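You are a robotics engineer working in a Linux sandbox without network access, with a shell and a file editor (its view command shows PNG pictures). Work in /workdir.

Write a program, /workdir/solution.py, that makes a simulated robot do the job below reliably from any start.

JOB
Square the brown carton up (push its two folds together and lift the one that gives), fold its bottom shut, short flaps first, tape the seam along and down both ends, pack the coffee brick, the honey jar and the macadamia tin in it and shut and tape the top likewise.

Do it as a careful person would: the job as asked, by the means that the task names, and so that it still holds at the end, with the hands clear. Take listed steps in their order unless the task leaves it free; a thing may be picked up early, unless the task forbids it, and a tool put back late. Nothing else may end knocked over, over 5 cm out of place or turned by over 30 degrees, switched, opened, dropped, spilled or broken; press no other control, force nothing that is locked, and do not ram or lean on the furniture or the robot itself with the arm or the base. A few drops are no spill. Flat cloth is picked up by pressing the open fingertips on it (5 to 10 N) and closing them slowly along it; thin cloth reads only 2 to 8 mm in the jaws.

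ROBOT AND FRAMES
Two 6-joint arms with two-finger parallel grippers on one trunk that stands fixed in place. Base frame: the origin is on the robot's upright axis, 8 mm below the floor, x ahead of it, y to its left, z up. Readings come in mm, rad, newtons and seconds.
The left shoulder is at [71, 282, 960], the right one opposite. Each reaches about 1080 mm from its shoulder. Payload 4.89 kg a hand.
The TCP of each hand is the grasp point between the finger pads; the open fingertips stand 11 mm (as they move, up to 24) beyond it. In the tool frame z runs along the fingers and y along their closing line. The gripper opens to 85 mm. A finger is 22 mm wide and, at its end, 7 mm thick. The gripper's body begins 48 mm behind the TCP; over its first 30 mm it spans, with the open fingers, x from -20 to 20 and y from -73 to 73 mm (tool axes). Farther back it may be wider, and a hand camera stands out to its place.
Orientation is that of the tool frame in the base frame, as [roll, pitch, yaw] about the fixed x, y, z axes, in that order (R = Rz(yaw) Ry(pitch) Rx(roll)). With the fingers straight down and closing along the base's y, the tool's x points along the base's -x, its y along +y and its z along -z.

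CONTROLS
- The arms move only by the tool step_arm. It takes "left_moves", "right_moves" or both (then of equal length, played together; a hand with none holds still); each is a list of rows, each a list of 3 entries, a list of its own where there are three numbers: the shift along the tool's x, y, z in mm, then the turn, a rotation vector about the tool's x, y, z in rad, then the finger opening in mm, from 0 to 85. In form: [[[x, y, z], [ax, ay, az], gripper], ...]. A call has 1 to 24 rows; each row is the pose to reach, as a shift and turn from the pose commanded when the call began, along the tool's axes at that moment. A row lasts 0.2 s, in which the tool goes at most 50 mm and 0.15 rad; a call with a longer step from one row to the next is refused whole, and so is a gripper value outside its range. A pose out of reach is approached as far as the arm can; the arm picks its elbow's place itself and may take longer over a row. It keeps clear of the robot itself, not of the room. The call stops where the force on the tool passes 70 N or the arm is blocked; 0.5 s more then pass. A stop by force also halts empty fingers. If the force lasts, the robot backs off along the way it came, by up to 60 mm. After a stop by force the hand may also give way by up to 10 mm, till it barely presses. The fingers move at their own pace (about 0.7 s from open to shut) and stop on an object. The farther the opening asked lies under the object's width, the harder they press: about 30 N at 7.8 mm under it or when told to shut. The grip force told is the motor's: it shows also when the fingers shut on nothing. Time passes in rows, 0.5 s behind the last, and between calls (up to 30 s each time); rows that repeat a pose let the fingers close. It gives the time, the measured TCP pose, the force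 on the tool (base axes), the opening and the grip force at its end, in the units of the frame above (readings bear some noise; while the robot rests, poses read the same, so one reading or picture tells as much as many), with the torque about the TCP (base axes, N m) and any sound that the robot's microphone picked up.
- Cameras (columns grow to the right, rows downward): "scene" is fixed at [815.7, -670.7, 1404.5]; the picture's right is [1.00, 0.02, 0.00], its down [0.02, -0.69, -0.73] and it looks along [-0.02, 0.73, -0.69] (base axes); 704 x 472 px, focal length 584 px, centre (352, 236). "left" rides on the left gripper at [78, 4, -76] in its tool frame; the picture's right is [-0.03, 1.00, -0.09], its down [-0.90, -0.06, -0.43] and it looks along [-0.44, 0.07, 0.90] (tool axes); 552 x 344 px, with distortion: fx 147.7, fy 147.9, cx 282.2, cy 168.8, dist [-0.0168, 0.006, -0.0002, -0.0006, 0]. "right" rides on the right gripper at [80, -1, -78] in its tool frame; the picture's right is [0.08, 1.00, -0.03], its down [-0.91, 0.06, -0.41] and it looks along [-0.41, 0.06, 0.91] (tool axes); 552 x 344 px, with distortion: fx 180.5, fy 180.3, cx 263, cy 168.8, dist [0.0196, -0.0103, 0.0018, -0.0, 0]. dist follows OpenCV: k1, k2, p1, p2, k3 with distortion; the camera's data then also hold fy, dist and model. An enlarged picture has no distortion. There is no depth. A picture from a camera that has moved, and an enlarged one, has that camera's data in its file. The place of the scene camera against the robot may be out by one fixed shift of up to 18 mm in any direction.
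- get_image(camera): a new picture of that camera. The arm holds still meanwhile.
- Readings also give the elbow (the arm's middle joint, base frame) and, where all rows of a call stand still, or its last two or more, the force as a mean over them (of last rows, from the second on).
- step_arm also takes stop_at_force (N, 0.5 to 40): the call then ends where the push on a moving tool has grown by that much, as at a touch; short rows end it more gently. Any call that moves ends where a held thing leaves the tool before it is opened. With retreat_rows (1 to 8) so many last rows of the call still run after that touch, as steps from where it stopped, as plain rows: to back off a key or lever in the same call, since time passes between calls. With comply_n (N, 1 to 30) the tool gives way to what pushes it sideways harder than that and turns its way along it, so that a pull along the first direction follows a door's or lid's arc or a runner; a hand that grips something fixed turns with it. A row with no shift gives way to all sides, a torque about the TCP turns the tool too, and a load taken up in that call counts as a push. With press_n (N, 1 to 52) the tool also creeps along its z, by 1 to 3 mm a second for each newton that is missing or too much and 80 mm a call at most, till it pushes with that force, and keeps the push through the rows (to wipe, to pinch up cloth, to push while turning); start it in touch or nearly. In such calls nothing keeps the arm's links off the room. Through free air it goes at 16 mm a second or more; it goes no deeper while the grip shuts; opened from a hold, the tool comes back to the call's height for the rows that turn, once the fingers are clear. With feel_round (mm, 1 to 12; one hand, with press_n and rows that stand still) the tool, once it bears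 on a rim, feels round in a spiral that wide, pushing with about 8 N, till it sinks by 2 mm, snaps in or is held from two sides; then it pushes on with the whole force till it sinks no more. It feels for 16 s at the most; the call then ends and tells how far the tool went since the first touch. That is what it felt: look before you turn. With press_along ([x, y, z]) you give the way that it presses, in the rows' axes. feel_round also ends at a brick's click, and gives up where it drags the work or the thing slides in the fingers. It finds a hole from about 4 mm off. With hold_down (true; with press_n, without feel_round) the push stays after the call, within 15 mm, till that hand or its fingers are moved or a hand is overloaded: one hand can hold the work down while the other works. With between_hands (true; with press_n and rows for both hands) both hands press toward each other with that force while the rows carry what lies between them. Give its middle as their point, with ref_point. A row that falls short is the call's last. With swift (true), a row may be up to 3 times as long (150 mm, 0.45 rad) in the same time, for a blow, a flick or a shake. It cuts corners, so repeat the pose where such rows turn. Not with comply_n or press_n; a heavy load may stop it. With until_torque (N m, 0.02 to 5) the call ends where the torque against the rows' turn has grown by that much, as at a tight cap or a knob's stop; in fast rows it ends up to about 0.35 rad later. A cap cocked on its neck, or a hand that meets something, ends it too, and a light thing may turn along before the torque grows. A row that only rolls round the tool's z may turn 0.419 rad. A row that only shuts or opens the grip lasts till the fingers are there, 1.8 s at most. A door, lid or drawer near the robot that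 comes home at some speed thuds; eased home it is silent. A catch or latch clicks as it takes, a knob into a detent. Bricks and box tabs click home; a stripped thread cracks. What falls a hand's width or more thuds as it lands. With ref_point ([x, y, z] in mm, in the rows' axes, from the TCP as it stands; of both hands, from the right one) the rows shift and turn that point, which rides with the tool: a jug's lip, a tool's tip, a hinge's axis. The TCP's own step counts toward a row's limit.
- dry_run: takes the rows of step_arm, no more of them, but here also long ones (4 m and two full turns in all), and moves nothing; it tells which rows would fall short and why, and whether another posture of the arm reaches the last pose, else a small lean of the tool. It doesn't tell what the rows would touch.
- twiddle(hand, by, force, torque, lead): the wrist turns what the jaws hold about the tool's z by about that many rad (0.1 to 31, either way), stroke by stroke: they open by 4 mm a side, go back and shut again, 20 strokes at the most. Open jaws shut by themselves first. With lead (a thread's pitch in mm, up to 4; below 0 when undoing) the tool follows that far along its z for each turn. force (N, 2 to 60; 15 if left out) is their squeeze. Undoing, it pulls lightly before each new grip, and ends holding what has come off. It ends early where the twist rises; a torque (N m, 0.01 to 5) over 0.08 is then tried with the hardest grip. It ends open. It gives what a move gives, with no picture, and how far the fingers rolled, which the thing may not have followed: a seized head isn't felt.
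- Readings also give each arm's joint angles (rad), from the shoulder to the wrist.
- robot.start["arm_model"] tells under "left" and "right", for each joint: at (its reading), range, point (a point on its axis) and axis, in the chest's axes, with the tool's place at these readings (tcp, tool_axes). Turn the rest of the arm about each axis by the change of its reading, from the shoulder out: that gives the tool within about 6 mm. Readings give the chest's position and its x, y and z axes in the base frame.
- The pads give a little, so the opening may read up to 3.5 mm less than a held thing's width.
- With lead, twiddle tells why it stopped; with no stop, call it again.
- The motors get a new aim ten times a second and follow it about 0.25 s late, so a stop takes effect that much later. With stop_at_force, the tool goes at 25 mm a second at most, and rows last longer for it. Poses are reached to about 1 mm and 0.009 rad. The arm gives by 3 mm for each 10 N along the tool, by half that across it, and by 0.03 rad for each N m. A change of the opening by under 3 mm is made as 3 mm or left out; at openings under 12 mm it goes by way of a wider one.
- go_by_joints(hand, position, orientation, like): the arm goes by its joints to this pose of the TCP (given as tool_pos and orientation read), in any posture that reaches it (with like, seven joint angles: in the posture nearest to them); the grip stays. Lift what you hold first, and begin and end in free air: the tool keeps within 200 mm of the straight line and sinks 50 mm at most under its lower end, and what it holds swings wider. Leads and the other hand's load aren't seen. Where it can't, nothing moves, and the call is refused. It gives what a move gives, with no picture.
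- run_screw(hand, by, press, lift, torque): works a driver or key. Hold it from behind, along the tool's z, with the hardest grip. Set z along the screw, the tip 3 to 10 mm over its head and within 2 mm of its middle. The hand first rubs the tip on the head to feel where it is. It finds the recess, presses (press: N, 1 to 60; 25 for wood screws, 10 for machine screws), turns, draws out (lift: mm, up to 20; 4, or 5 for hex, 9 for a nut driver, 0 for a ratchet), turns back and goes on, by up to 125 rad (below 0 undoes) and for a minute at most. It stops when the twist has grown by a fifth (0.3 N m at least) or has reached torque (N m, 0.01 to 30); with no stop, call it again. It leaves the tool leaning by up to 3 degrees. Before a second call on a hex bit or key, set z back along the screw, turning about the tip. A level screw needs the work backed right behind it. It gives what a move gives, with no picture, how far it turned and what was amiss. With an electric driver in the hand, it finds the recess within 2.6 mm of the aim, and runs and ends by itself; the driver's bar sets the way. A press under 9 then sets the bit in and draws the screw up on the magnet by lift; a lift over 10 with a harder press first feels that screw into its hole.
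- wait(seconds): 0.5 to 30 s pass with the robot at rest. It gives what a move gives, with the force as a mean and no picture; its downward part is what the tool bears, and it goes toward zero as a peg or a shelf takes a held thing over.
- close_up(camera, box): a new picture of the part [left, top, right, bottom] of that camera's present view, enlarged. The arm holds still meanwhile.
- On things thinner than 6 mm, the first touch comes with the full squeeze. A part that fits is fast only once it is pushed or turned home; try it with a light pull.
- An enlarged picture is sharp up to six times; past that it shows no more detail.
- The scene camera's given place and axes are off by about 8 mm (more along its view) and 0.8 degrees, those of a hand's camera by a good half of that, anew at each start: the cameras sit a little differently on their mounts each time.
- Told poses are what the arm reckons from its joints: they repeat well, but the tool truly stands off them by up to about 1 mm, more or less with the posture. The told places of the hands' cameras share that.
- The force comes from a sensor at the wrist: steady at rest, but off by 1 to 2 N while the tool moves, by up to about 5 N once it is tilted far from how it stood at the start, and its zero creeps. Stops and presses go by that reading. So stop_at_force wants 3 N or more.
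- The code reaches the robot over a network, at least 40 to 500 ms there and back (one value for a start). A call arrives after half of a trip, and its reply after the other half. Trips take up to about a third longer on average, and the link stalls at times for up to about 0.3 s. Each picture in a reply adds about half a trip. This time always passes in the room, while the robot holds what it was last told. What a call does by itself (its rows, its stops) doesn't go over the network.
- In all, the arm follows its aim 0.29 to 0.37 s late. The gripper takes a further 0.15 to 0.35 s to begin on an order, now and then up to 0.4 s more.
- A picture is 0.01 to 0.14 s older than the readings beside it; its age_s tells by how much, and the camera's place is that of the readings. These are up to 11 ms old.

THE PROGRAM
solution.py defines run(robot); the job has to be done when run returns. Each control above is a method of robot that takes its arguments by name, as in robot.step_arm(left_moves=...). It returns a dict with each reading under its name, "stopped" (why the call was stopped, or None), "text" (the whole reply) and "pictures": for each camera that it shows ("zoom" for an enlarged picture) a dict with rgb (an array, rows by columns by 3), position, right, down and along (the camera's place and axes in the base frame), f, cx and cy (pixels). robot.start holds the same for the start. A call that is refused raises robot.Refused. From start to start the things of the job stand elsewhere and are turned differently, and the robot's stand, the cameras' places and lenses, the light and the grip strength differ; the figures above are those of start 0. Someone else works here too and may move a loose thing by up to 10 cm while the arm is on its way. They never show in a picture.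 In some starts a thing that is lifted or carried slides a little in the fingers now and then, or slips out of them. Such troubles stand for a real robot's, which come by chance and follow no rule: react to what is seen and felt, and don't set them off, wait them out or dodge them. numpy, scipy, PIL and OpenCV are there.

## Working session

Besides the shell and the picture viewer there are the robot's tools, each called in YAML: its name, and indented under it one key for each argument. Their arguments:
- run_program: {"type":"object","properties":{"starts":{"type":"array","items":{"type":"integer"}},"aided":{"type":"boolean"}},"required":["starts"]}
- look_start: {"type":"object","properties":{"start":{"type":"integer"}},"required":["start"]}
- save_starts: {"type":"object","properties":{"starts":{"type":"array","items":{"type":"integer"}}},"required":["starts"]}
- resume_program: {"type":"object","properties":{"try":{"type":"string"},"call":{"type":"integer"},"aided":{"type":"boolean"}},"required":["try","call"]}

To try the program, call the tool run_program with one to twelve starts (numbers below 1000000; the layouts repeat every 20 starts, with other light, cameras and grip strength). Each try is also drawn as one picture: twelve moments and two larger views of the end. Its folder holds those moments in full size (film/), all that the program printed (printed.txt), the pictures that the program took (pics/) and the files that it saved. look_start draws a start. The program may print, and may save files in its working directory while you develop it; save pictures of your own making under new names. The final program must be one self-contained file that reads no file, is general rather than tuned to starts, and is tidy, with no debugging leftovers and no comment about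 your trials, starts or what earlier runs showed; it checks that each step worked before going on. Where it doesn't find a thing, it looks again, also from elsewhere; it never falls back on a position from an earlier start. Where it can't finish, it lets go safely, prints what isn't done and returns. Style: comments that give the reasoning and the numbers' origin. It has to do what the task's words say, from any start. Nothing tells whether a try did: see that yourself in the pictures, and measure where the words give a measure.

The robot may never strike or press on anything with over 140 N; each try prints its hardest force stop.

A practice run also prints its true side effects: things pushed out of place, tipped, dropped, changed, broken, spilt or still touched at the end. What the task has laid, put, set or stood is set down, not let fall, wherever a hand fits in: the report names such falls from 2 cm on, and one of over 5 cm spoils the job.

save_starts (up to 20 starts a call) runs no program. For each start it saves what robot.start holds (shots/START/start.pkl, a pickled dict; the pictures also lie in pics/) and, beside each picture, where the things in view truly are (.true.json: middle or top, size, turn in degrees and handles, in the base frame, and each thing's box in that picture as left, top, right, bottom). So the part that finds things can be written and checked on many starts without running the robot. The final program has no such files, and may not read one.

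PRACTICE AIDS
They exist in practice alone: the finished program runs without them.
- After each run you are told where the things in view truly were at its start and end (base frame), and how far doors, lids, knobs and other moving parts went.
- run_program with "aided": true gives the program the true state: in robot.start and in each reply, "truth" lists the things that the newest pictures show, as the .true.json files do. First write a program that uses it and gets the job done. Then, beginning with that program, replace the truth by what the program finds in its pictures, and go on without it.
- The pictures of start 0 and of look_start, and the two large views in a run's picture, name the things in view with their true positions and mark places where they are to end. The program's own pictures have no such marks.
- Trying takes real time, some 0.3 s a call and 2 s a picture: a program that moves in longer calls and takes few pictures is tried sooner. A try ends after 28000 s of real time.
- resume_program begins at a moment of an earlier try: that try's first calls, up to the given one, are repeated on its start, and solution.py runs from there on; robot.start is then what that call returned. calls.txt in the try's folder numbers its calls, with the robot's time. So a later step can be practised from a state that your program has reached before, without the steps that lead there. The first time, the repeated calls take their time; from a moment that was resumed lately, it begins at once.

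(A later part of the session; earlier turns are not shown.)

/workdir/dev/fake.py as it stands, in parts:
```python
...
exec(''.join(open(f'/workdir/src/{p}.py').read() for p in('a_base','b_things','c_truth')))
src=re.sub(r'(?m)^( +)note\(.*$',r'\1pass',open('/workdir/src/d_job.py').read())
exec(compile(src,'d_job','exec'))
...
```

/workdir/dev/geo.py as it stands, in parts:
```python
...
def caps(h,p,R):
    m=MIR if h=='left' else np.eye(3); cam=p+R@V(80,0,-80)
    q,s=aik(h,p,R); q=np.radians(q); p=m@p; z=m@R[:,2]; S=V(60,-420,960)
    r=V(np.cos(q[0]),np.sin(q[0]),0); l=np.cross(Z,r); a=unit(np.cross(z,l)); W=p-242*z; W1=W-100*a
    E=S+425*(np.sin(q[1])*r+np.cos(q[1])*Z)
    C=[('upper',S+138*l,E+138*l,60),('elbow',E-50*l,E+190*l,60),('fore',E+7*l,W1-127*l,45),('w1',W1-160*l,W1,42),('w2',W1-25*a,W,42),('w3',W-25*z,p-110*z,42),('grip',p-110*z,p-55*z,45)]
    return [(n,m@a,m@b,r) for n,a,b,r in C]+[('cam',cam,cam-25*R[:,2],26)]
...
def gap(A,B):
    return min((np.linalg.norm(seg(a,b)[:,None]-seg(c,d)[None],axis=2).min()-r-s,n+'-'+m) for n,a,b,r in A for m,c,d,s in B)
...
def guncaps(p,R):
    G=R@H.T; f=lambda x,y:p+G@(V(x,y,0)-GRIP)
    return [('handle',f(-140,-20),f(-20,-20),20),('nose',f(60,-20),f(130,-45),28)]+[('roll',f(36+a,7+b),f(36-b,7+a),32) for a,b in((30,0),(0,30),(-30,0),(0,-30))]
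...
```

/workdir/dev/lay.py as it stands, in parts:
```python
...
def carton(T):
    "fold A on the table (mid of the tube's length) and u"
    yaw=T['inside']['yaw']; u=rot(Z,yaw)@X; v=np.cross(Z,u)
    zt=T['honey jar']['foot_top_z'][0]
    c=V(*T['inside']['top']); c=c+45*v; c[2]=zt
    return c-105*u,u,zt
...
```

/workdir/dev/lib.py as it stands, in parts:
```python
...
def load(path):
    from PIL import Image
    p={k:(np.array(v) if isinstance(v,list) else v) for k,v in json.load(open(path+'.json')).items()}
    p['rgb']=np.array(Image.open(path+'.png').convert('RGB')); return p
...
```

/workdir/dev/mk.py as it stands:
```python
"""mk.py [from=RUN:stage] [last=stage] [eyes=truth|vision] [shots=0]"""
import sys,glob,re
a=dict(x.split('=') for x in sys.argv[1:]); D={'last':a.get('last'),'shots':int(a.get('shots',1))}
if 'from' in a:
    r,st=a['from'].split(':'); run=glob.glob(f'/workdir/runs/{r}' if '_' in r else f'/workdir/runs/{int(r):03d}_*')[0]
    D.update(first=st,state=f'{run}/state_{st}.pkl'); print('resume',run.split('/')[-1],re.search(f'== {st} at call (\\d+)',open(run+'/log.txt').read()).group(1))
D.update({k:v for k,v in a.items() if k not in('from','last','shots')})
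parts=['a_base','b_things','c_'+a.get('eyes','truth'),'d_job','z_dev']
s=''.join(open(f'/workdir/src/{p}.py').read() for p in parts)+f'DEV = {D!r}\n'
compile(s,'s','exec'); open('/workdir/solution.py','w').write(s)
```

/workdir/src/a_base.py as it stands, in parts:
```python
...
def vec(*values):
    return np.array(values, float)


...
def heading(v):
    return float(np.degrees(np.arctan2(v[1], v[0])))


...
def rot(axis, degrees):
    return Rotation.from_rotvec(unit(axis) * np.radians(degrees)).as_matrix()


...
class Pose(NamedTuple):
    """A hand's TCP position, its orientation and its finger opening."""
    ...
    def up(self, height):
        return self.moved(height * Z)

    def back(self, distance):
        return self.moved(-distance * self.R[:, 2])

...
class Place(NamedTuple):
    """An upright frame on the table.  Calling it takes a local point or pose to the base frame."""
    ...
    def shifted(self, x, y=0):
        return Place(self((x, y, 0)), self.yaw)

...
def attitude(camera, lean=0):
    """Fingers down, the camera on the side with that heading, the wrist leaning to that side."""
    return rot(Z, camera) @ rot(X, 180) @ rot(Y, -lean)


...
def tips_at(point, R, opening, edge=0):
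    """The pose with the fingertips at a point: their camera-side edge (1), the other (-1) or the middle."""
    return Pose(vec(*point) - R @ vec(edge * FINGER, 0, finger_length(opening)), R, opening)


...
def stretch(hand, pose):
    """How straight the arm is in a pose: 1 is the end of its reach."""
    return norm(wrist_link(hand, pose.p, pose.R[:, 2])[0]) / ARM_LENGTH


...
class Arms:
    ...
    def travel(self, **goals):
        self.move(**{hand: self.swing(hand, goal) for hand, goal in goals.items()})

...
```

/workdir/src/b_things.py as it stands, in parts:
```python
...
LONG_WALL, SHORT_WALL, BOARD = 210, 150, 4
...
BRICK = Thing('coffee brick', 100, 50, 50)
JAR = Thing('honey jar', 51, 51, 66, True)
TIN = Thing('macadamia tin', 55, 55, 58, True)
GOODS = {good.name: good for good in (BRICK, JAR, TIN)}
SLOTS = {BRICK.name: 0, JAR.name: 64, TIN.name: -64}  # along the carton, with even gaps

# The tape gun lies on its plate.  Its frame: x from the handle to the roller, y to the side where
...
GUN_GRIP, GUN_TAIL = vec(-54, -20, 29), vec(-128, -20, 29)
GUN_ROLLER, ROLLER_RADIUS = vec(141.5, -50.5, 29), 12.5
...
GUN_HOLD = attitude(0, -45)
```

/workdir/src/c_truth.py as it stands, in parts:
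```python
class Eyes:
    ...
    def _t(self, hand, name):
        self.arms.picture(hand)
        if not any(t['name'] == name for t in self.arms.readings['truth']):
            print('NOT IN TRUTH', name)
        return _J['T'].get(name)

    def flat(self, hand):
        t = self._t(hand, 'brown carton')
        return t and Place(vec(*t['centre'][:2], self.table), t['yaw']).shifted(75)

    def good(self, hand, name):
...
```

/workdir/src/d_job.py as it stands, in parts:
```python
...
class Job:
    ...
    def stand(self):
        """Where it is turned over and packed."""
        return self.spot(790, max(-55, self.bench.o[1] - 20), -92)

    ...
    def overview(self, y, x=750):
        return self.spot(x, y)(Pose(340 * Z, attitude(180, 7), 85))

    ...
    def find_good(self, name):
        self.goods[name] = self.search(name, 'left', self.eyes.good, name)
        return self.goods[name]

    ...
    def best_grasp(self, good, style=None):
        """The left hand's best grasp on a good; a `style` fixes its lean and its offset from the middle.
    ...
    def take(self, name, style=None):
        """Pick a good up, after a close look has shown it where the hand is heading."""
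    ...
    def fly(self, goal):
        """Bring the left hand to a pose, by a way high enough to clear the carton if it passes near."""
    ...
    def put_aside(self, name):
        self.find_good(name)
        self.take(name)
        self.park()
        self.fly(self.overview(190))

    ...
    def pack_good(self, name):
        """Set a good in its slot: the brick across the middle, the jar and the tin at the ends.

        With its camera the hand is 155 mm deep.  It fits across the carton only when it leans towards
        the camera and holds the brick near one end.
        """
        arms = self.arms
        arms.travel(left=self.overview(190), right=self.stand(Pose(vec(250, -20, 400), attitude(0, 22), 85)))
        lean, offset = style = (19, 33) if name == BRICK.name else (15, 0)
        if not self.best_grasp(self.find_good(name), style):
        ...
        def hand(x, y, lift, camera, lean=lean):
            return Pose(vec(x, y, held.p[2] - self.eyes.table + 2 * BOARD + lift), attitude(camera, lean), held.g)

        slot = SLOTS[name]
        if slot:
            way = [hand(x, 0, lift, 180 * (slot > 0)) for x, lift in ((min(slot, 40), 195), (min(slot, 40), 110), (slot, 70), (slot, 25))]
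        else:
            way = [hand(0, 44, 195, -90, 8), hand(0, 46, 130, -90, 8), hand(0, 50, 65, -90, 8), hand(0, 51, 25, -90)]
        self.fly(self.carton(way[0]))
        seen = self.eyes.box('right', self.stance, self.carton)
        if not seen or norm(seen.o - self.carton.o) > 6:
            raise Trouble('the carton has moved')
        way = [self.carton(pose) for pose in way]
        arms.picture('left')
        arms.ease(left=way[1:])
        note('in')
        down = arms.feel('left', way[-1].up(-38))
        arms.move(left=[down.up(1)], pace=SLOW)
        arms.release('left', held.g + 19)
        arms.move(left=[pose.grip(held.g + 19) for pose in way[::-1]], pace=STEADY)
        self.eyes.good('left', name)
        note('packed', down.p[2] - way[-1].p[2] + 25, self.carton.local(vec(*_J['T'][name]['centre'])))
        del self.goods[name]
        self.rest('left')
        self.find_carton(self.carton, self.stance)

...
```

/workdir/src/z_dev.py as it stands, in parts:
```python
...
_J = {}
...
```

```bash
cd /workdir && python3 - <<'E'
s=open('src/c_truth.py').read()
s=s.replace("""        t = self._t(hand, 'brown carton')
        return t and Place(vec(*t['centre'][:2], self.table), t['yaw']).shifted(75)
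""","""        a, b = vec(*self._t(hand, 'left wall')['centre']), vec(*_J['T']['back wall']['centre'])
        return Place(vec(*a[:2], self.table), heading(b - a)).shifted(105)
""").replace("if not any(t['name'] == name","if not any(t['name'].endswith(name)")
open('src/c_truth.py','w').write(s)
s=open('src/b_things.py').read()
s=s.replace("""SLOTS = {BRICK.name: 0, JAR.name: 64, TIN.name: -64}  # along the carton, with even gaps
""","""
# The hand's ways into the carton, as (x, y, lift, camera heading).  It is 136 mm wide and, with its
# camera, 155 mm deep, and the opening is 150 by 210: it has most room, 10 mm a side, at 30 to 35
# degrees to the length.  Once inside, it turns the brick further across to leave the ends free.
WAYS_IN = {
    BRICK.name: ((10, 5, 190, -145), (10, 5, 40, -145), (10, 18, 20, -122)),
    TIN.name: ((-64, 13, 190, -30), (-64, 13, 20, -30)),
    JAR.name: ((-10, -13, 190, 150), (35, -13, 120, 150), (64, -13, 70, 150), (64, -13, 20, 150)),
}
""").replace("for good in (BRICK, JAR, TIN)}","for good in (BRICK, TIN, JAR)}")
open('src/b_things.py','w').write(s)
s=open('src/d_job.py').read()
a=s.index('        """Set a good in its slot'); b=s.index("        self.fly(self.carton(way[0]))")
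s=s[:a]+'''        """Set a good in its place: the brick slantwise across the middle, the tin and the jar at the ends."""
        arms = self.arms
        arms.travel(left=self.overview(190), right=self.stand(Pose(vec(250, -20, 400), attitude(0, 22), 85)))
        lean, offset = style = (4, 15) if name == BRICK.name else (20, 0)
        if not self.best_grasp(self.find_good(name), style):
            self.put_aside(name)
        self.take(name, style)
        held = self.load[1]
        floor = held.p[2] - self.eyes.table + 2 * BOARD
        way = [Pose(vec(x, y, floor + lift), attitude(camera, lean), held.g) for x, y, lift, camera in WAYS_IN[name]]
'''+s[b:]
s=s.replace("way[-1].up(-38))","way[-1].up(-32))").replace("held.g + 19","held.g + 21").replace("down.p[2] - way[-1].p[2] + 25","down.p[2] - way[-1].p[2] + 20")
open('src/d_job.py','w').write(s)
E
python3 dev/fake.py 11 0 | cut -c1-400; python3 dev/mk.py shots=1
```

```text
11 t 768; 0 t 745; 
stretch 0.986 take:248<284l L11 | 0.985 take:244<284l L11 | 0.981 fly:258<231l L11 | 0.98 find_carton:86<371r L0 | 0.98 fold_flaps:481<446r L0 | 0.979 find_carton:83<396r L0 | 0.979 find_carton:86<623r L0
roll 154 take_gun:539<585r L0 | 154 take_gun:543<585r L0 | 154 return_gun:550<620r L0 | 154 return_gun:551<620r L0 | 154 return_gun:552<620r L0
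table 17.7 by_the_ends:344<356l L11 | 17.8 by_the_ends:344<354l L11 | 18.9 by_the_ends:344<356r L0 | 19.4 by_the_ends:344<354r L0 | 30.3 square:329l L0
owncam 17.4 lay_tape:595r L0 | 17.4 lay_tape:597r L0 | 17.4 lay_tape:598r L0 | 18.8 roll:568<599r L0 | 19.1 roll:571<599r L0
things 21 square:321lmac L0 | 21 square:324lmac L0 | 23 square:310rh L0 | 23 square:318rh L0 | 31.4 square:308rh L0
gap 12.9 fold_flaps:486<446 grip-grip L0 | 13.6 cut_tape:611 elbow-w3 L0 | 19.7 cut_tape:614 grip-roll L0 | 19.8 cut_tape:611 grip-roll L0 | 20.2 cut_tape:618 grip-roll L0
guntable 30.4 lay_tape:588 L0 | 41.6 cut_tape:607 L0 | 47 return_gun:550<620 L0 | 76.7 lay_tape:587 L0 | 76.7 return_gun:549<620 L0
```

run_program:
  starts: [0,1,2,3]
  aided: true

```text
start 0: the program ran to its end; ended at 419 s after 205 calls; force stops 0; side effects: farm carton back bottom is still touched; farm gun is still touched; picture: runs/053_start0/film.png
truly, at the start (base frame, mm): coffee brick middle [751.0, 225.0, 773.0], turned 48.0 degrees; brown carton inside top [784.0, -52.0, 826.0], turned -98.0 degrees; honey jar middle [999.0, 219.0, 781.0], turned 106.0 degrees; macadamia tin middle [791.0, 84.0, 777.0], turned -27.0 degrees; brown carton back bottom flap middle [718.0, -194.0, 759.0], turned to 0.0 degrees (shut 90.0, open 0.0); brown carton right bottom flap middle [718.0, -224.0, 752.0], turned to -0.0 degrees (shut 90.0, open 0.0); brown carton front bottom flap middle [740.0, -45.0, 749.0], turned to 0.0 degrees (shut 90.0, open 0.0); brown carton back wall middle [806.0, -207.0, 759.0], turned to 178.0 degrees (shut 90.0, open 0.0); brown carton left bottom flap middle [749.0, -16.0, 756.0], turned to 0.0 degrees (shut 90.0, open 0.0); brown carton right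 wall middle [802.0, -237.0, 752.0], turned to 2.0 degrees (shut 90.0, open 0.0)
truly, at the end (base frame, mm): brown carton middle [748.0, -68.0, 874.0], turned -57.0 degrees; coffee brick middle [749.0, 256.0, 773.0], turned 0.0 degrees; brown carton inside top [812.0, -26.0, 919.0], turned -57.0 degrees; honey jar middle [999.0, 219.0, 781.0], turned 106.0 degrees; macadamia tin middle [871.0, 215.0, 777.0], turned -14.0 degrees; brown carton left bottom flap middle [775.0, 32.0, 921.0], turned to 90.0 degrees (shut 90.0, open 0.0); red tape gun middle [676.0, 143.0, 994.0], turned -43.0 degrees; brown carton back bottom flap middle [844.0, -4.0, 925.0], turned to 90.3 degrees (shut 90.0, open 0.0); brown carton left wall middle [754.0, 64.0, 874.0], turned to 90.3 degrees (shut 90.0, open 0.0); brown carton back wall middle [876.0, 17.0, 874.0], turned to 89.7 degrees (shut 90.0, open 0.0); brown carton front bottom flap middle [780.0, -47.0, 925.0], turned to 90.3 degrees (shut 90.0, open 0.0); brown carton right bottom flap middle [849.0, -83.0, 921.0], turned to 90.0 degrees (shut 90.0, open 0.0); brown carton left top flap middle [754.0, 64.0, 789.0], turned to 0.0 degrees (shut 90.0, open 0.0); brown carton back top flap middle [875.0, 16.0, 785.0], turned to 1.5 degrees (shut 90.0, open 0.0); brown carton right wall middle [870.0, -115.0, 874.0], turned to 90.3 degrees (shut 90.0, open 0.0); brown carton front top flap middle [748.0, -68.0, 785.0], turned to 0.8 degrees (shut 90.0, open 0.0)
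truly, parts that move: brown carton back bottom flap turns from 90 (shut) to 0 (open) degrees: 0 at the start, -0.4 to 90.3 on the way, 90.3 at the end; brown carton right bottom flap turns from 90 (shut) to 0 (open) degrees: -0 at the start, -0 to 92 on the way, 90 at the end; brown carton front bottom flap turns from 90 (shut) to 0 (open) degrees: 0 at the start, 0 to 90.3 on the way, 90.3 at the end; brown carton back wall turns from 90 (shut) to 0 (open) degrees: 178 at the start, 45 to 178 on the way, 89.7 at the end; brown carton left bottom flap turns from 90 (shut) to 0 (open) degrees: 0 at the start, 0 to 92 on the way, 90 at the end; brown carton right wall turns from 90 (shut) to 0 (open) degrees: 2 at the start, 2 to 135 on the way, 90.3 at the end; brown carton back top flap turns from 90 (shut) to 0 (open) degrees: 0 at the start, 0 to 1.5 on the way, 1.5 at the end; brown carton right top flap turns from 90 (shut) to 0 (open) degrees: -0 at the start, -0 to -0 on the way, -0 at the end

start 1: the program ran to its end; ended at 886 s after 432 calls; force stops 0; side effects: none; picture: runs/053_start1/film.png
truly, at the start (base frame, mm): brown carton middle [833.0, -103.0, 748.0], turned -79.0 degrees; coffee brick middle [865.0, 186.0, 771.0], turned -40.0 degrees; brown carton inside top [790.0, -111.0, 825.0], turned -79.0 degrees; honey jar middle [874.0, 291.0, 779.0], turned -46.0 degrees; macadamia tin middle [683.0, 143.0, 775.0], turned 77.0 degrees; brown carton back bottom flap middle [774.0, -267.0, 757.0], turned to 0.0 degrees (shut 90.0, open 0.0); brown carton front bottom flap middle [746.0, -119.0, 748.0], turned to 0.0 degrees (shut 90.0, open 0.0); brown carton left bottom flap middle [744.0, -89.0, 755.0], turned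 to 0.0 degrees (shut 90.0, open 0.0); brown carton back wall middle [861.0, -250.0, 757.0], turned to 178.0 degrees (shut 90.0, open 0.0); brown carton left wall middle [828.0, -73.0, 755.0], turned to 2.0 degrees (shut 90.0, open 0.0)
truly, at the end (base frame, mm): brown carton middle [878.0, 18.0, 799.0], turned -57.0 degrees; brown carton right top flap middle [852.0, -82.0, 846.0], turned to 90.0 degrees (shut 90.0, open 0.0); brown carton back top flap middle [782.0, -46.0, 849.0], turned to 90.3 degrees (shut 90.0, open 0.0); brown carton front top flap middle [846.0, -2.0, 849.0], turned to 90.3 degrees (shut 90.0, open 0.0); brown carton left top flap middle [777.0, 34.0, 846.0], turned to 90.0 degrees (shut 90.0, open 0.0); brown carton right wall middle [873.0, -114.0, 799.0], turned to 89.4 degrees (shut 90.0, open 0.0); brown carton back wall middle [750.0, -67.0, 799.0], turned to 90.6 degrees (shut 90.0, open 0.0); brown carton left wall middle [756.0, 65.0, 799.0], turned to 89.4 degrees (shut 90.0, open 0.0); carton leaflet middle [1191.0, -112.0, 879.0], turned -103.0 degrees
truly, parts that move: brown carton back bottom flap turns from 90 (shut) to 0 (open) degrees: 0 at the start, -0.2 to 90.3 on the way, 90 at the end; brown carton front bottom flap turns from 90 (shut) to 0 (open) degrees: 0 at the start, 0 to 90.3 on the way, 90 at the end; brown carton left bottom flap turns from 90 (shut) to 0 (open) degrees: 0 at the start, 0 to 90 on the way, 89.7 at the end; brown carton back wall turns from 90 (shut) to 0 (open) degrees: 178 at the start, 45 to 178 on the way, 90.6 at the end; brown carton left wall turns from 90 (shut) to 0 (open) degrees: 2 at the start, 2 to 135 on the way, 89.4 at the end; brown carton back top flap turns from 90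 (shut) to 0 (open) degrees: 0 at the start, -0.3 to 90.3 on the way, 90.3 at the end; brown carton left top flap turns from 90 (shut) to 0 (open) degrees: 0 at the start, 0 to 91.1 on the way, 90 at the end; brown carton front top flap turns from 90 (shut) to 0 (open) degrees: 0 at the start, -0.5 to 90.3 on the way, 90.3 at the end

start 2: the program ran to its end; ended at 282 s after 169 calls; force stops 0; side effects: none; picture: runs/053_start2/film.png
truly, at the start (base frame, mm): brown carton middle [781.0, 54.0, 736.0], turned -100.0 degrees; coffee brick middle [982.0, 121.0, 759.0], turned 39.0 degrees; brown carton inside top [737.0, 62.0, 812.0], turned -100.0 degrees; honey jar middle [755.0, 301.0, 767.0], turned 167.0 degrees; macadamia tin middle [825.0, 204.0, 763.0], turned 177.0 degrees; brown carton back bottom flap middle [667.0, -77.0, 745.0], turned to 0.0 degrees (shut 90.0, open 0.0); brown carton right bottom flap middle [665.0, -107.0, 738.0], turned to -0.0 degrees (shut 90.0, open 0.0); brown carton right wall middle [749.0, -123.0, 738.0], turned to 2.0 degrees (shut 90.0, open 0.0); brown carton back wall middle [754.0, -93.0, 745.0], turned to 178.0 degrees (shut 90.0, open 0.0); brown carton front bottom flap middle [694.0, 70.0, 736.0], turned to 0.0 degrees (shut 90.0, open 0.0); brown carton left bottom flap middle [703.0, 99.0, 742.0], turned to 0.0 degrees (shut 90.0, open 0.0); brown carton right top flap middle [832.0, -138.0, 738.0], turned to -0.0 degrees (shut 90.0, open 0.0); brown carton back top flap middle [842.0, -109.0, 745.0], turned to 0.0 degrees (shut 90.0, open 0.0)
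truly, at the end (base frame, mm): coffee brick middle [909.0, 335.0, 759.0], turned -90.0 degrees; brown carton inside top [749.0, 63.0, 812.0], turned -93.0 degrees; honey jar middle [755.0, 301.0, 767.0], turned 167.0 degrees; macadamia tin middle [851.0, 255.0, 763.0], turned -180.0 degrees; brown carton left bottom flap middle [711.0, 109.0, 781.0], turned to 0.3 degrees (shut 90.0, open 0.0); brown carton left wall middle [796.0, 105.0, 781.0], turned to 34.2 degrees (shut 90.0, open 0.0); brown carton back bottom flap middle [699.0, -59.0, 823.0], turned to 1.2 degrees (shut 90.0, open 0.0); brown carton back wall middle [788.0, -63.0, 824.0], turned to 145.8 degrees (shut 90.0, open 0.0); brown carton left top flap middle [880.0, 101.0, 781.0], turned to 0.1 degrees (shut 90.0, open 0.0); brown carton back top flap middle [877.0, -67.0, 824.0], turned to 0.1 degrees (shut 90.0, open 0.0); brown carton right bottom flap middle [701.0, -103.0, 778.0], turned to -0.2 degrees (shut 90.0, open 0.0); brown carton front bottom flap middle [705.0, 65.0, 736.0], turned to 0.3 degrees (shut 90.0, open 0.0); brown carton right wall middle [786.0, -107.0, 778.0], turned to 34.2 degrees (shut 90.0, open 0.0); brown carton front top flap middle [882.0, 57.0, 736.0], turned to 0.8 degrees (shut 90.0, open 0.0); brown carton right top flap middle [871.0, -110.0, 778.0], turned to 0.8 degrees (shut 90.0, open 0.0)
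truly, parts that move: brown carton back bottom flap turns from 90 (shut) to 0 (open) degrees: 0 at the start, -2 to 1.2 on the way, 1.2 at the end; brown carton right bottom flap turns from 90 (shut) to 0 (open) degrees: -0 at the start, -0.2 to 12.1 on the way, -0.2 at the end; brown carton right wall turns from 90 (shut) to 0 (open) degrees: 2 at the start, 2 to 135 on the way, 34.2 at the end; brown carton back wall turns from 90 (shut) to 0 (open) degrees: 178 at the start, 45 to 178 on the way, 145.8 at the end; brown carton front bottom flap turns from 90 (shut) to 0 (open) degrees: 0 at the start, 0 to 0.3 on the way, 0.3 at the end; brown carton left bottom flap turns from 90 (shut) to 0 (open) degrees: 0 at the start, 0 to 0.3 on the way, 0.3 at the end; brown carton right top flap turns from 90 (shut) to 0 (open) degrees: -0 at the start, -0 to 3.9 on the way, 0.8 at the end; brown carton back top flap turns from 90 (shut) to 0 (open) degrees: 0 at the start, 0 to 0.1 on the way, 0.1 at the end

start 3: the program ran to its end; ended at 321 s after 160 calls; force stops 0; side effects: farm carton back bottom is still touched; farm carton front bottom is still touched; picture: runs/053_start3/film.png
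truly, at the start (base frame, mm): brown carton middle [818.0, -220.0, 735.0], turned -81.0 degrees; coffee brick middle [1037.0, 107.0, 758.0], turned 65.0 degrees; brown carton inside top [774.0, -227.0, 812.0], turned -81.0 degrees; honey jar middle [850.0, 18.0, 766.0], turned 121.0 degrees; macadamia tin middle [850.0, 164.0, 762.0], turned -151.0 degrees; brown carton left bottom flap middle [730.0, -204.0, 742.0], turned to 0.0 degrees (shut 90.0, open 0.0); brown carton front bottom flap middle [731.0, -234.0, 735.0], turned to 0.0 degrees (shut 90.0, open 0.0); brown carton back bottom flap middle [755.0, -382.0, 744.0], turned to 0.0 degrees (shut 90.0, open 0.0); brown carton right bottom flap middle [763.0, -411.0, 738.0], turned to -0.0 degrees (shut 90.0, open 0.0); brown carton left wall middle [814.0, -190.0, 742.0], turned to 2.0 degrees (shut 90.0, open 0.0); brown carton back wall middle [842.0, -368.0, 744.0], turned to 178.0 degrees (shut 90.0, open 0.0)
truly, at the end (base frame, mm): brown carton middle [748.0, -68.0, 860.0], turned -57.0 degrees; coffee brick middle [1037.0, 107.0, 758.0], turned 65.0 degrees; brown carton inside top [813.0, -26.0, 905.0], turned -57.0 degrees; honey jar middle [770.0, 235.0, 766.0], turned 135.0 degrees; macadamia tin middle [870.0, 215.0, 762.0], turned -135.0 degrees; brown carton left bottom flap middle [775.0, 34.0, 907.0], turned to 89.6 degrees (shut 90.0, open 0.0); brown carton left wall middle [753.0, 65.0, 860.0], turned to 91.8 degrees (shut 90.0, open 0.0); brown carton back bottom flap middle [842.0, -1.0, 912.0], turned to 87.8 degrees (shut 90.0, open 0.0); brown carton front bottom flap middle [780.0, -47.0, 912.0], turned to 87.9 degrees (shut 90.0, open 0.0); brown carton back wall middle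 [874.0, 20.0, 860.0], turned to 88.2 degrees (shut 90.0, open 0.0); brown carton right bottom flap middle [848.0, -82.0, 907.0], turned to 89.6 degrees (shut 90.0, open 0.0); brown carton left top flap middle [753.0, 65.0, 775.0], turned to 0.0 degrees (shut 90.0, open 0.0); brown carton back top flap middle [874.0, 20.0, 771.0], turned to 0.7 degrees (shut 90.0, open 0.0); brown carton front top flap middle [749.0, -68.0, 771.0], turned to 1.2 degrees (shut 90.0, open 0.0); brown carton right wall middle [870.0, -114.0, 860.0], turned to 91.8 degrees (shut 90.0, open 0.0); brown carton right top flap middle [870.0, -114.0, 775.0], turned to 0.1 degrees (shut 90.0, open 0.0)
truly, parts that move: brown carton left bottom flap turns from 90 (shut) to 0 (open) degrees: 0 at the start, 0 to 91.8 on the way, 89.6 at the end; brown carton front bottom flap turns from 90 (shut) to 0 (open) degrees: 0 at the start, 0 to 90.3 on the way, 87.9 at the end; brown carton back bottom flap turns from 90 (shut) to 0 (open) degrees: 0 at the start, -0.4 to 90.3 on the way, 87.8 at the end; brown carton right bottom flap turns from 90 (shut) to 0 (open) degrees: -0 at the start, -0 to 91.2 on the way, 89.6 at the end; brown carton left wall turns from 90 (shut) to 0 (open) degrees: 2 at the start, 2 to 135 on the way, 91.8 at the end; brown carton back wall turns from 90 (shut) to 0 (open) degrees: 178 at the start, 45 to 178 on the way, 88.2 at the end; brown carton left top flap turns from 90 (shut) to 0 (open) degrees: 0 at the start, 0 to 0 on the way, 0 at the end; brown carton front top flap turns from 90 (shut) to 0 (open) degrees: 0 at the start, -0.4 to 1.6 on the way, 1.2 at the end
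```

```bash
cd /workdir; tail -9 runs/053_start0/log.txt | cut -c1-200; echo; grep -v "^==\|carton (\|clasped\|A45\|A held\|B62\|C45\| B \|down " runs/053_start1/log.txt | sed -n '8,60p'| cut -c1-170; echo; tail -8 runs/053_start2/log.txt | cut -c1-200; echo; tail -8 runs/053_start3/log.txt | cut -c1-200; grep -h "free\|bent" runs/053*/log.txt
```

```text
NOT IN TRUTH red tape gun
159 roll 3/1 5/2 5/2 5/3 [ 4. -5.  2.] |  L-2,-1,21 R7,-2,-6
169 roll 5/4 5/5 5/6 5/7 [6. 5. 3.] |  L0,-1,21 R3,-2,1
179 roll 4/7 4/8 4/9 4/10 [ 5. -1.  2.] |  L1,-1,0 R1,-1,1
193 roll 1/11 2/12 2/13 3/13 [7. 9. 5.] |  L2,0,13 R-6,-1,-8
== cut_tape at call 195 t=403.5
['right hand out of reach, approached as far as the arm can: row 3 (row 3: the arm would meet the other arm; short by 22.0 mm and 0.105 rad)']
FAIL Trouble('a pose is out of reach') ['cut_tape:1051', 'move:265']
205 fail | th90 b:90,90,90,90 t:0,?,1,2 box[  2   1 126] 0/90 L1,0,18 R1,-1,-9

60 lift -0.4 -1.0 | th2 b:0,?,0,0 t:0,?,0,0 c=[822, -17, 748] -90/0 L-0,-1,1 R0,0,1
79 bent | th135 b:0,?,-0,0 t:0,?,1,0 box[ 4 12 56] -32/0 L-2,-1,18 R3,-3,2
84 free | th92 b:0,?,-0,0 t:0,?,1,0 box[ 47 -15  78] -32/0 L-0,-0,-1 R0,1,-1
131 C pressed | th90 b:90,90,90,58 t:0,-0,2,1 box[  0   2 126] 0/90 L-1,-1,1 R-4,-1,7
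136 held | th90 b:90,90,90,90 t:0,-0,2,0 box[  0   2 126] 0/90 L-2,-2,21 R-1,-1,-2
NOT IN TRUTH red tape gun
158 roll 3/1 3/2 3/2 3/3 [  2. -10.  -5.] | th89 b:90,90,90,90 t:0,?,2,0 box[  0   2 126] 0/90 L-3,-2,21 R1,-1,-6
168 roll 6/4 6/5 6/6 6/7 [ 3. -0. -1.] | th89 b:90,90,90,90 t:0,?,2,0 box[  0   2 126] 0/90 L-1,-1,20 R-0,-1,2
178 roll 5/7 5/8 5/10 5/11 [ 3. -4. -1.] | th89 b:90,90,90,90 t:0,?,2,1 box[  0   2 126] 0/90 L0,-0,0 R-0,-1,2
191 roll -0/12 1/13 2/14 2/14 [-0.  8. -0.] | th89 b:90,?,90,90 t:0,?,2,0 box[  5   0 126] 0/90 L1,1,11 R-9,-1,-3
  [202]  ['heard: snap']
202 cut 1 | th89 b:90,?,90,90 t:0,?,1,1 box[  5   1 126] 0/90 L-2,-3,19 R-5,-1,-5
212 gun back (894,-505,8) 900.0 -507.0 775.0 8.0 | th89 b:90,?,?,90 t:?,?,?,? c=[749, -71, 873] -57/90 L-1,-1,1 R-1,-1,-1
260 took coffee brick 49.3 [  4.    0.  -56.9] | th90 b:90,90,90,90 t:1,2,1,1 box[ 15 -31  52] -35/90 L-0,-0,1 R-0,-0,-1
266 in | th90 b:90,90,90,90 t:1,2,1,0 box[ 14 -33  52] -34/90 L-0,-1,-0 R-1,-0,-1
271 packed -0.7 [ 1.8  6.1 32.2] | th90 b:90,90,90,90 t:1,2,1,0 box[ 14 -33  52] -34/90 L-0,-1,-0 R-1,-0,-1
282 took macadamia tin 54.5 [ 16.9  -9.7 -53.6] | th90 b:90,90,90,90 t:1,2,1,0 box[ 14 -33  52] -34/90 L-1,-2,1 R-1,-0,-1
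288 in | th90 b:90,90,90,90 t:1,2,1,0 box[ 14 -33  52] -34/90 L-0,0,-1 R-1,-0,-1
293 packed 0.2 [-64.2  12.9  36.2] | th90 b:90,90,90,90 t:1,2,1,0 box[ 14 -33  52] -34/90 L1,1,-1 R-1,-0,-1
304 took honey jar 50.5 [ 19.5  -0.3 -53.6] | th90 b:90,?,90,90 t:1,2,1,0 box[ 14 -33  52] -34/90 L-1,-1,1 R-1,-0,-1
310 in | th90 b:90,90,90,90 t:1,2,1,0 box[ 14 -33  52] -34/90 L-1,-2,-1 R-1,-0,-1
315 packed -1.3 [ 64.2 -12.9  40.2] | th90 b:90,90,90,90 t:1,2,1,0 box[ 14 -33  52] -34/90 L-0,-1,1 R-1,-0,-1
345 C pressed | th89 b:90,90,90,90 t:90,90,58,90 box[ 1  4 52] 0/90 L-1,2,1 R-3,-2,8
350 held | th89 b:90,90,90,90 t:90,90,90,90 box[ 1  4 52] 0/90 L-1,-3,20 R-1,-1,-1
NOT IN TRUTH red tape gun
372 roll 2/1 3/2 3/2 3/3 [  2. -10.  -3.] | th90 b:90,90,90,90 t:90,90,90,90 box[ 1  4 52] 0/90 L-2,-3,20 R1,-0,-7
383 roll 6/4 7/5 7/6 7/7 [ 1. -1. -2.] | th90 b:90,90,90,90 t:90,90,90,90 box[ 1  4 52] 0/90 L-1,-2,20 R-0,-2,4
394 roll 5/7 5/8 4/10 4/11 [ 3. -3. -1.] | th90 b:90,?,90,90 t:90,90,90,90 box[ 1  4 52] 0/90 L-0,-1,0 R-0,-1,1
406 roll 1/12 1/13 1/13 1/14 [-0.  8. -0.] | th90 b:90,?,90,90 t:90,90,90,90 box[ 2  4 52] 0/90 L-1,-1,12 R-9,-0,-3
  [416]  ['heard: snap']
426 gun back (900,-507,8) 901.0 -510.0 775.0 8.0 | th89 b:?,?,?,? t:90,?,90,? c=[878, 18, 799] -57/90 L-0,-2,2 R-1,-1,-1

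NOT IN TRUTH brown carton
NOT IN TRUTH brown carton
NOT IN TRUTH brown carton
NOT IN TRUTH brown carton
NOT IN TRUTH brown carton
NOT IN TRUTH brown carton
FAIL Trouble('the carton does not stand as it should') ['stand_up:840', 'persist:566', 'quarter_turn:811', 'find_carton:533']
169 fail |  L-1,1,0 R0,0,0

140 C45 | th90 b:88,88,40,59 t:0,0,0,1 box[ -3   4 127] 0/90 L3,6,2 R1,-7,2
143 C pressed | th92 b:90,90,90,58 t:0,0,2,0 box[  0   1 126] 0/90 L3,2,1 R-2,-2,11
148 held | th92 b:90,90,90,90 t:0,0,1,0 box[  0   1 126] 0/90 L0,2,20 R1,-1,0
== lay_tape at call 148 t=294.5
NOT IN TRUTH red tape gun
  [159] stopped in row 10 (right hand): the held thing left the tool; the commanded pose is now the measured ['heard: thud']
FAIL Slipped('the right hand is empty') ['lay_tape:1027', 'travel:298', 'move:259', 'check_holds:284']
160 fail | th92 b:90,90,88,88 t:0,0,1,1 box[  0   1 126] 0/90 L1,2,6 R2,-2,1
81 bent |  L1,-1,17 R3,-4,4
86 free |  L2,-1,-0 R-0,0,1
79 bent | th135 b:0,?,-0,0 t:0,?,1,0 box[ 4 12 56] -32/0 L-2,-1,18 R3,-3,2
84 free | th92 b:0,?,-0,0 t:0,?,1,0 box[ 47 -15  78] -32/0 L-0,-0,-1 R0,1,-1
80 bent |  L-5,-1,18 R4,-3,3
86 free |  L-2,-0,-1 R0,-0,0
92 bent | th135 b:0,-0,-0,0 t:0,0,0,0 box[ 2 14 56] -33/0 L-1,1,20 R3,-4,2
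97 free | th92 b:0,-0,-0,0 t:0,0,0,0 box[ 44 -13  78] -33/0 L2,0,1 R-0,-0,-1
```

```bash
cd /workdir && grep -v "NOT IN" runs/053_start2/log.txt | tail -16 | cut -c1-160; python3 - <<'E'
import pickle,glob
for f in sorted(glob.glob('runs/053_start2/pic*.pkl')):
    d=pickle.load(open(f,'rb'))
    if d['stage'] in('square','stand_up'): print(f[-8:-4],d['cam'],[ (t['name'][13:],t.get('now'),t['centre']) for t in d['truth'] if t['name'].endswith('back wall')])
E
cat dev/geo.py
```

```text
86 free |  L-2,-0,-1 R0,-0,0
89 carton (801,14,-100) (820,-33,-91) |  L-2,-1,-1 R1,-0,-0
== stand_up at call 89 t=170.6
92 carton (801,14,-100) (801,14,-100) |  L-2,-1,-0 R1,-0,-0
95 clasped 13.9 |  L-13,9,-1 R12,-8,2
105 down 116.0 |  L-3,2,4 R4,-2,2
111 carton (766,-11,-100) (790,-55,-92) |  L-0,0,0 R0,0,0
114 clasped -0.0 |  L-3,-1,-1 R2,1,1
quarter_turn: the carton is not between the hands; trying again
114 trouble quarter_turn:814 clasp:799 |  L-3,-1,-1 R2,1,1
quarter_turn: the carton does not stand as it should; trying again
132 trouble quarter_turn:811 find_carton:533 |  L-0,0,0 R1,-1,1
quarter_turn: the carton does not stand as it should; trying again
150 trouble quarter_turn:811 find_carton:533 |  L-0,1,-0 R0,-0,0
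FAIL Trouble('the carton does not stand as it should') ['stand_up:840', 'persist:566', 'quarter_turn:811', 'find_carton:533']
169 fail |  L-1,1,0 R0,0,0
0089 right [('back wall', 88.2, [821.0, -27.0, 889.0])]
0092 right [('back wall', 88.2, [821.0, -27.0, 889.0])]
0110 right [('back wall', 103.4, [752.0, -76.0, 885.0])]
0111 right [('back wall', 103.4, [752.0, -76.0, 885.0])]
0115 scene [('back wall', 164.7, [789.0, -86.0, 775.0])]
0125 right [('back wall', 145.8, [788.0, -63.0, 824.0])]
0126 right [('back wall', 145.8, [788.0, -63.0, 824.0])]
0128 right [('back wall', 145.8, [788.0, -63.0, 824.0])]
0129 right [('back wall', 145.8, [788.0, -63.0, 824.0])]
0131 right [('back wall', 145.8, [788.0, -63.0, 824.0])]
0132 right [('back wall', 145.8, [788.0, -63.0, 824.0])]
0133 scene [('back wall', 145.8, [788.0, -63.0, 824.0])]
0143 right [('back wall', 145.8, [788.0, -63.0, 824.0])]
0144 right [('back wall', 145.8, [788.0, -63.0, 824.0])]
0146 right [('back wall', 145.8, [788.0, -63.0, 824.0])]
0147 right [('back wall', 145.8, [788.0, -63.0, 824.0])]
0149 right [('back wall', 145.8, [788.0, -63.0, 824.0])]
0150 right [('back wall', 145.8, [788.0, -63.0, 824.0])]
0151 scene [('back wall', 145.8, [788.0, -63.0, 824.0])]
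0161 right [('back wall', 145.8, [788.0, -63.0, 824.0])]
0162 right [('back wall', 145.8, [788.0, -63.0, 824.0])]
0164 right [('back wall', 145.8, [788.0, -63.0, 824.0])]
0165 right [('back wall', 145.8, [788.0, -63.0, 824.0])]
0167 right [('back wall', 145.8, [788.0, -63.0, 824.0])]
0168 right [('back wall', 145.8, [788.0, -63.0, 824.0])]
0169 scene [('back wall', 145.8, [788.0, -63.0, 824.0])]
import sys; sys.path.insert(0,'/workdir/dev')
from lib import *
def caps(h,p,R):
    m=MIR if h=='left' else np.eye(3); cam=p+R@V(80,0,-80)
    q,s=aik(h,p,R); q=np.radians(q); p=m@p; z=m@R[:,2]; S=V(60,-420,960)
    r=V(np.cos(q[0]),np.sin(q[0]),0); l=np.cross(Z,r); a=unit(np.cross(z,l)); W=p-242*z; W1=W-100*a
    E=S+425*(np.sin(q[1])*r+np.cos(q[1])*Z)
    C=[('upper',S+138*l,E+138*l,60),('elbow',E-50*l,E+190*l,60),('fore',E+7*l,W1-127*l,45),('w1',W1-160*l,W1,42),('w2',W1-25*a,W,42),('w3',W-25*z,p-110*z,42),('grip',p-110*z,p-55*z,45)]
    return [(n,m@a,m@b,r) for n,a,b,r in C]+[('cam',cam,cam-25*R[:,2],26)]
def seg(a,b,n=12): return a+np.linspace(0,1,n)[:,None]*(b-a)
def gap(A,B):
    return min((np.linalg.norm(seg(a,b)[:,None]-seg(c,d)[None],axis=2).min()-r-s,n+'-'+m) for n,a,b,r in A for m,c,d,s in B)
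def table(A,zt,edge=630):
    return min([(P[2]-r-zt,n) for n,a,b,r in A for P in seg(a,b) if P[0]>edge-r]+[(999,'')])
def guncaps(p,R):
    G=R@H.T; f=lambda x,y:p+G@(V(x,y,0)-GRIP)
    return [('handle',f(-140,-20),f(-20,-20),20),('nose',f(60,-20),f(130,-45),28)]+[('roll',f(36+a,7+b),f(36-b,7+a),32) for a,b in((30,0),(0,30),(-30,0),(0,-30))]
def chk(name,zt,**P):
    o=f'{name:10s}'; C={}
    for h,(p,R,*_) in P.items():
        q,s=aik(h,p,R); C[h]=caps(h,p,R)+(guncaps(p,R) if h=='right' and name.startswith('g') else []); t=table(C[h],zt)
        o+=f" {h[0].upper()} s{s:.2f}{'!' if s>.985 else ' '} q5={q[4]:3.0f} q6={q[5]:4.0f} tb{t[0]:4.0f}{t[1]:5s}"
    if len(C)==2: g=gap(*C.values()); o+=f' gap {g[0]:.0f} {g[1]}'
    print(o)
```

View /workdir/runs/053_start3/film.png

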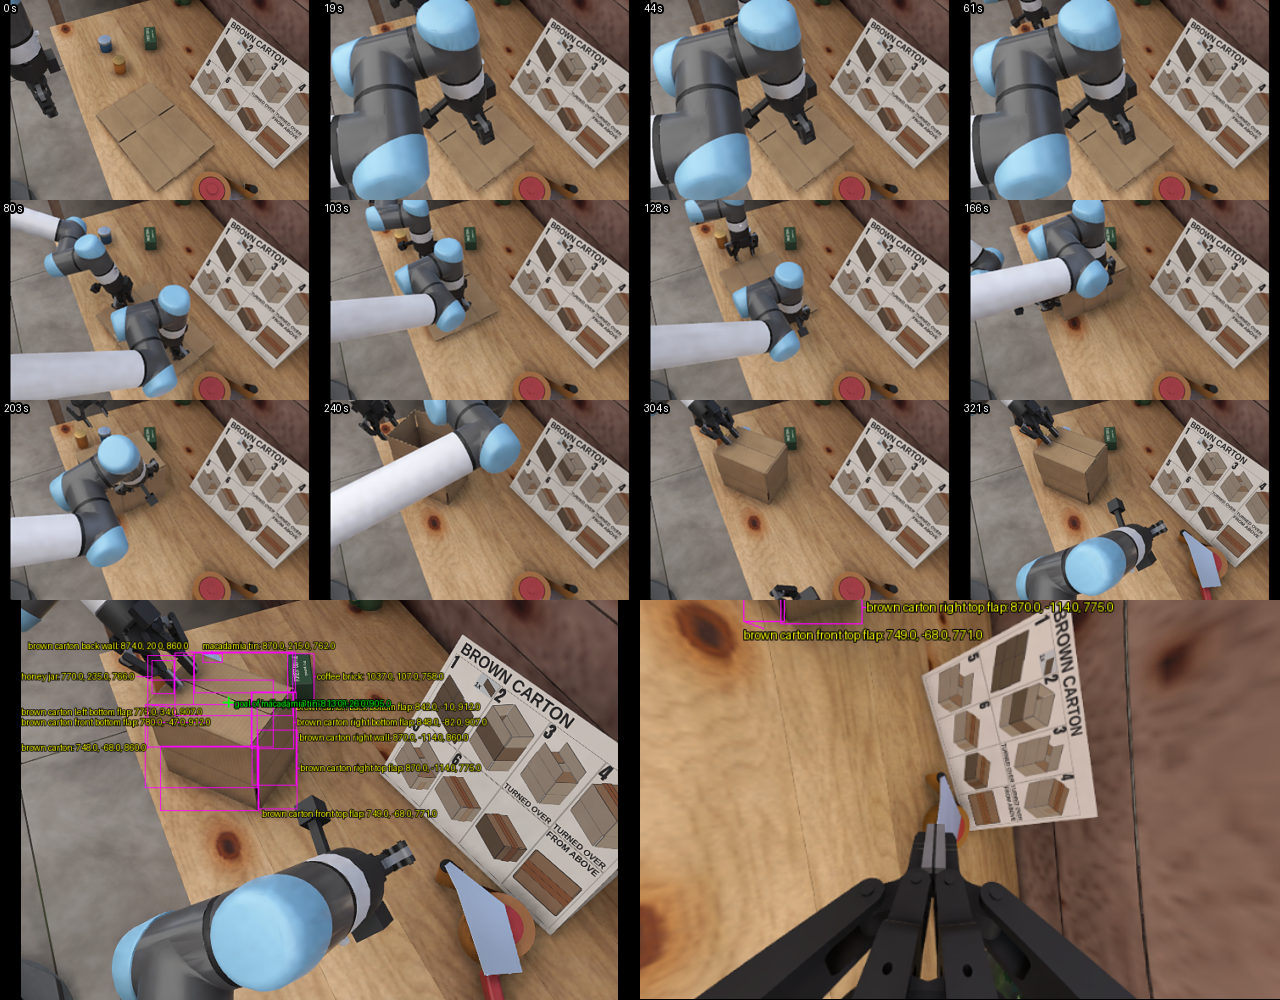

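```bash
cd /workdir && python3 - <<'E'
import sys; sys.path.insert(0,'dev')
import geo,pickle
exec(open('src/a_base.py').read()+open('src/b_things.py').read())
roller=(GUN_ROLLER-GUN_GRIP)@GUN_HOLD
res=[]
def gun_at(box,x,h,tilt,skew):
    R = rot(Z, skew) @ rot(Y, -tilt) @ np.column_stack([-Z, X, -Y]) @ GUN_HOLD
    return box(Pose(vec(x, 0, h) - R @ roller, R, 0))
for x,y,cam,lean in product((-70,-50,-30),(55,),(110,120,130,140),(45,50,55,60,65)):
    worst=[];st=0
    for zt,cr in((748,178),(730,104)):
        box=Place(vec(810,-25,zt),-57); hold=box(tips_at((x,y,cr+2),attitude(cam,lean),30,1))
        for hp,tilts in((hold.up(70).back(30),(68,)),(hold,(68,56,44,32)),(hold.up(60).back(70),(32,))):
            L=geo.caps('left',hp.p,hp.R); st=max(st,stretch('left',hp))
            for t in tilts:
                g=gun_at(box,-125,cr-48,t,14); worst.append(geo.gap(L,geo.caps('right',g.p,g.R)+geo.guncaps(g.p,g.R))+(t,cr))
    res.append((min(worst),x,y,cam,lean,round(st,3)))
    if (x,cam,lean)==(-70,130,55): print(sorted(worst)[:5])
for r in sorted([r for r in res if r[-1]<.985],reverse=True)[:10]: print(r)
d=pickle.load(open('runs/053_start1/pic0087.pkl','rb'))
for k in('brown carton','left wall','right wall','back wall','inside'): print({a:b for a,b in d['T'][k].items() if a not in('name','handles','moves','shut_open')})
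E
```

```text
[(np.float64(13.416866116931402), 'elbow-w3', 56, 178), (np.float64(19.134539609826035), 'elbow-w3', 44, 178), (np.float64(20.345380497564747), 'grip-roll', 32, 104), (np.float64(20.345380497564747), 'grip-roll', 32, 178), (np.float64(29.7233913867141), 'grip-roll', 44, 104)]
((np.float64(20.27956750450116), 'grip-roll', 32, 104), -50, 55, 140, 65, 0.904)
((np.float64(19.10930892639125), 'grip-roll', 32, 104), -70, 55, 140, 65, 0.892)
((np.float64(17.720693064912837), 'grip-roll', 32, 104), -50, 55, 140, 60, 0.906)
((np.float64(16.14377612070564), 'grip-roll', 32, 104), -70, 55, 140, 60, 0.894)
((np.float64(15.060399600080842), 'grip-roll', 32, 104), -50, 55, 140, 55, 0.91)
((np.float64(14.75155763408678), 'elbow-w3', 56, 178), -70, 55, 130, 50, 0.966)
((np.float64(13.416866116931402), 'elbow-w3', 56, 178), -70, 55, 130, 55, 0.967)
((np.float64(13.407239476957784), 'elbow-w3', 56, 178), -30, 55, 140, 55, 0.924)
((np.float64(13.320064809778984), 'elbow-w3', 56, 178), -30, 55, 140, 60, 0.919)
((np.float64(12.954498071187516), 'grip-roll', 32, 104), -70, 55, 140, 55, 0.897)
{'centre': [823.0, -75.0, 748.0], 'size': [210.0, 101.0, 4.0], 'yaw': -89.0, 'tilt': 0, 'foot_top_z': [746.0, 750.0]}
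{'centre': [821.0, 34.0, 825.0], 'axis': [-1.0, -0.02, 0.0], 'pivot': [821.0, 35.0, 900.0], 'now': 91.8}
{'centre': [824.0, -180.0, 825.0], 'axis': [-1.0, -0.02, 0.0], 'pivot': [824.0, -180.0, 750.0], 'now': 91.8}
{'centre': [822.0, -70.0, 902.0], 'axis': [-1.0, -0.02, 0.0], 'pivot': [824.0, -175.0, 900.0], 'now': 88.2}
{'top': [778.0, -76.0, 825.0], 'size': [198.0, 138.0], 'yaw': -89.0}
```

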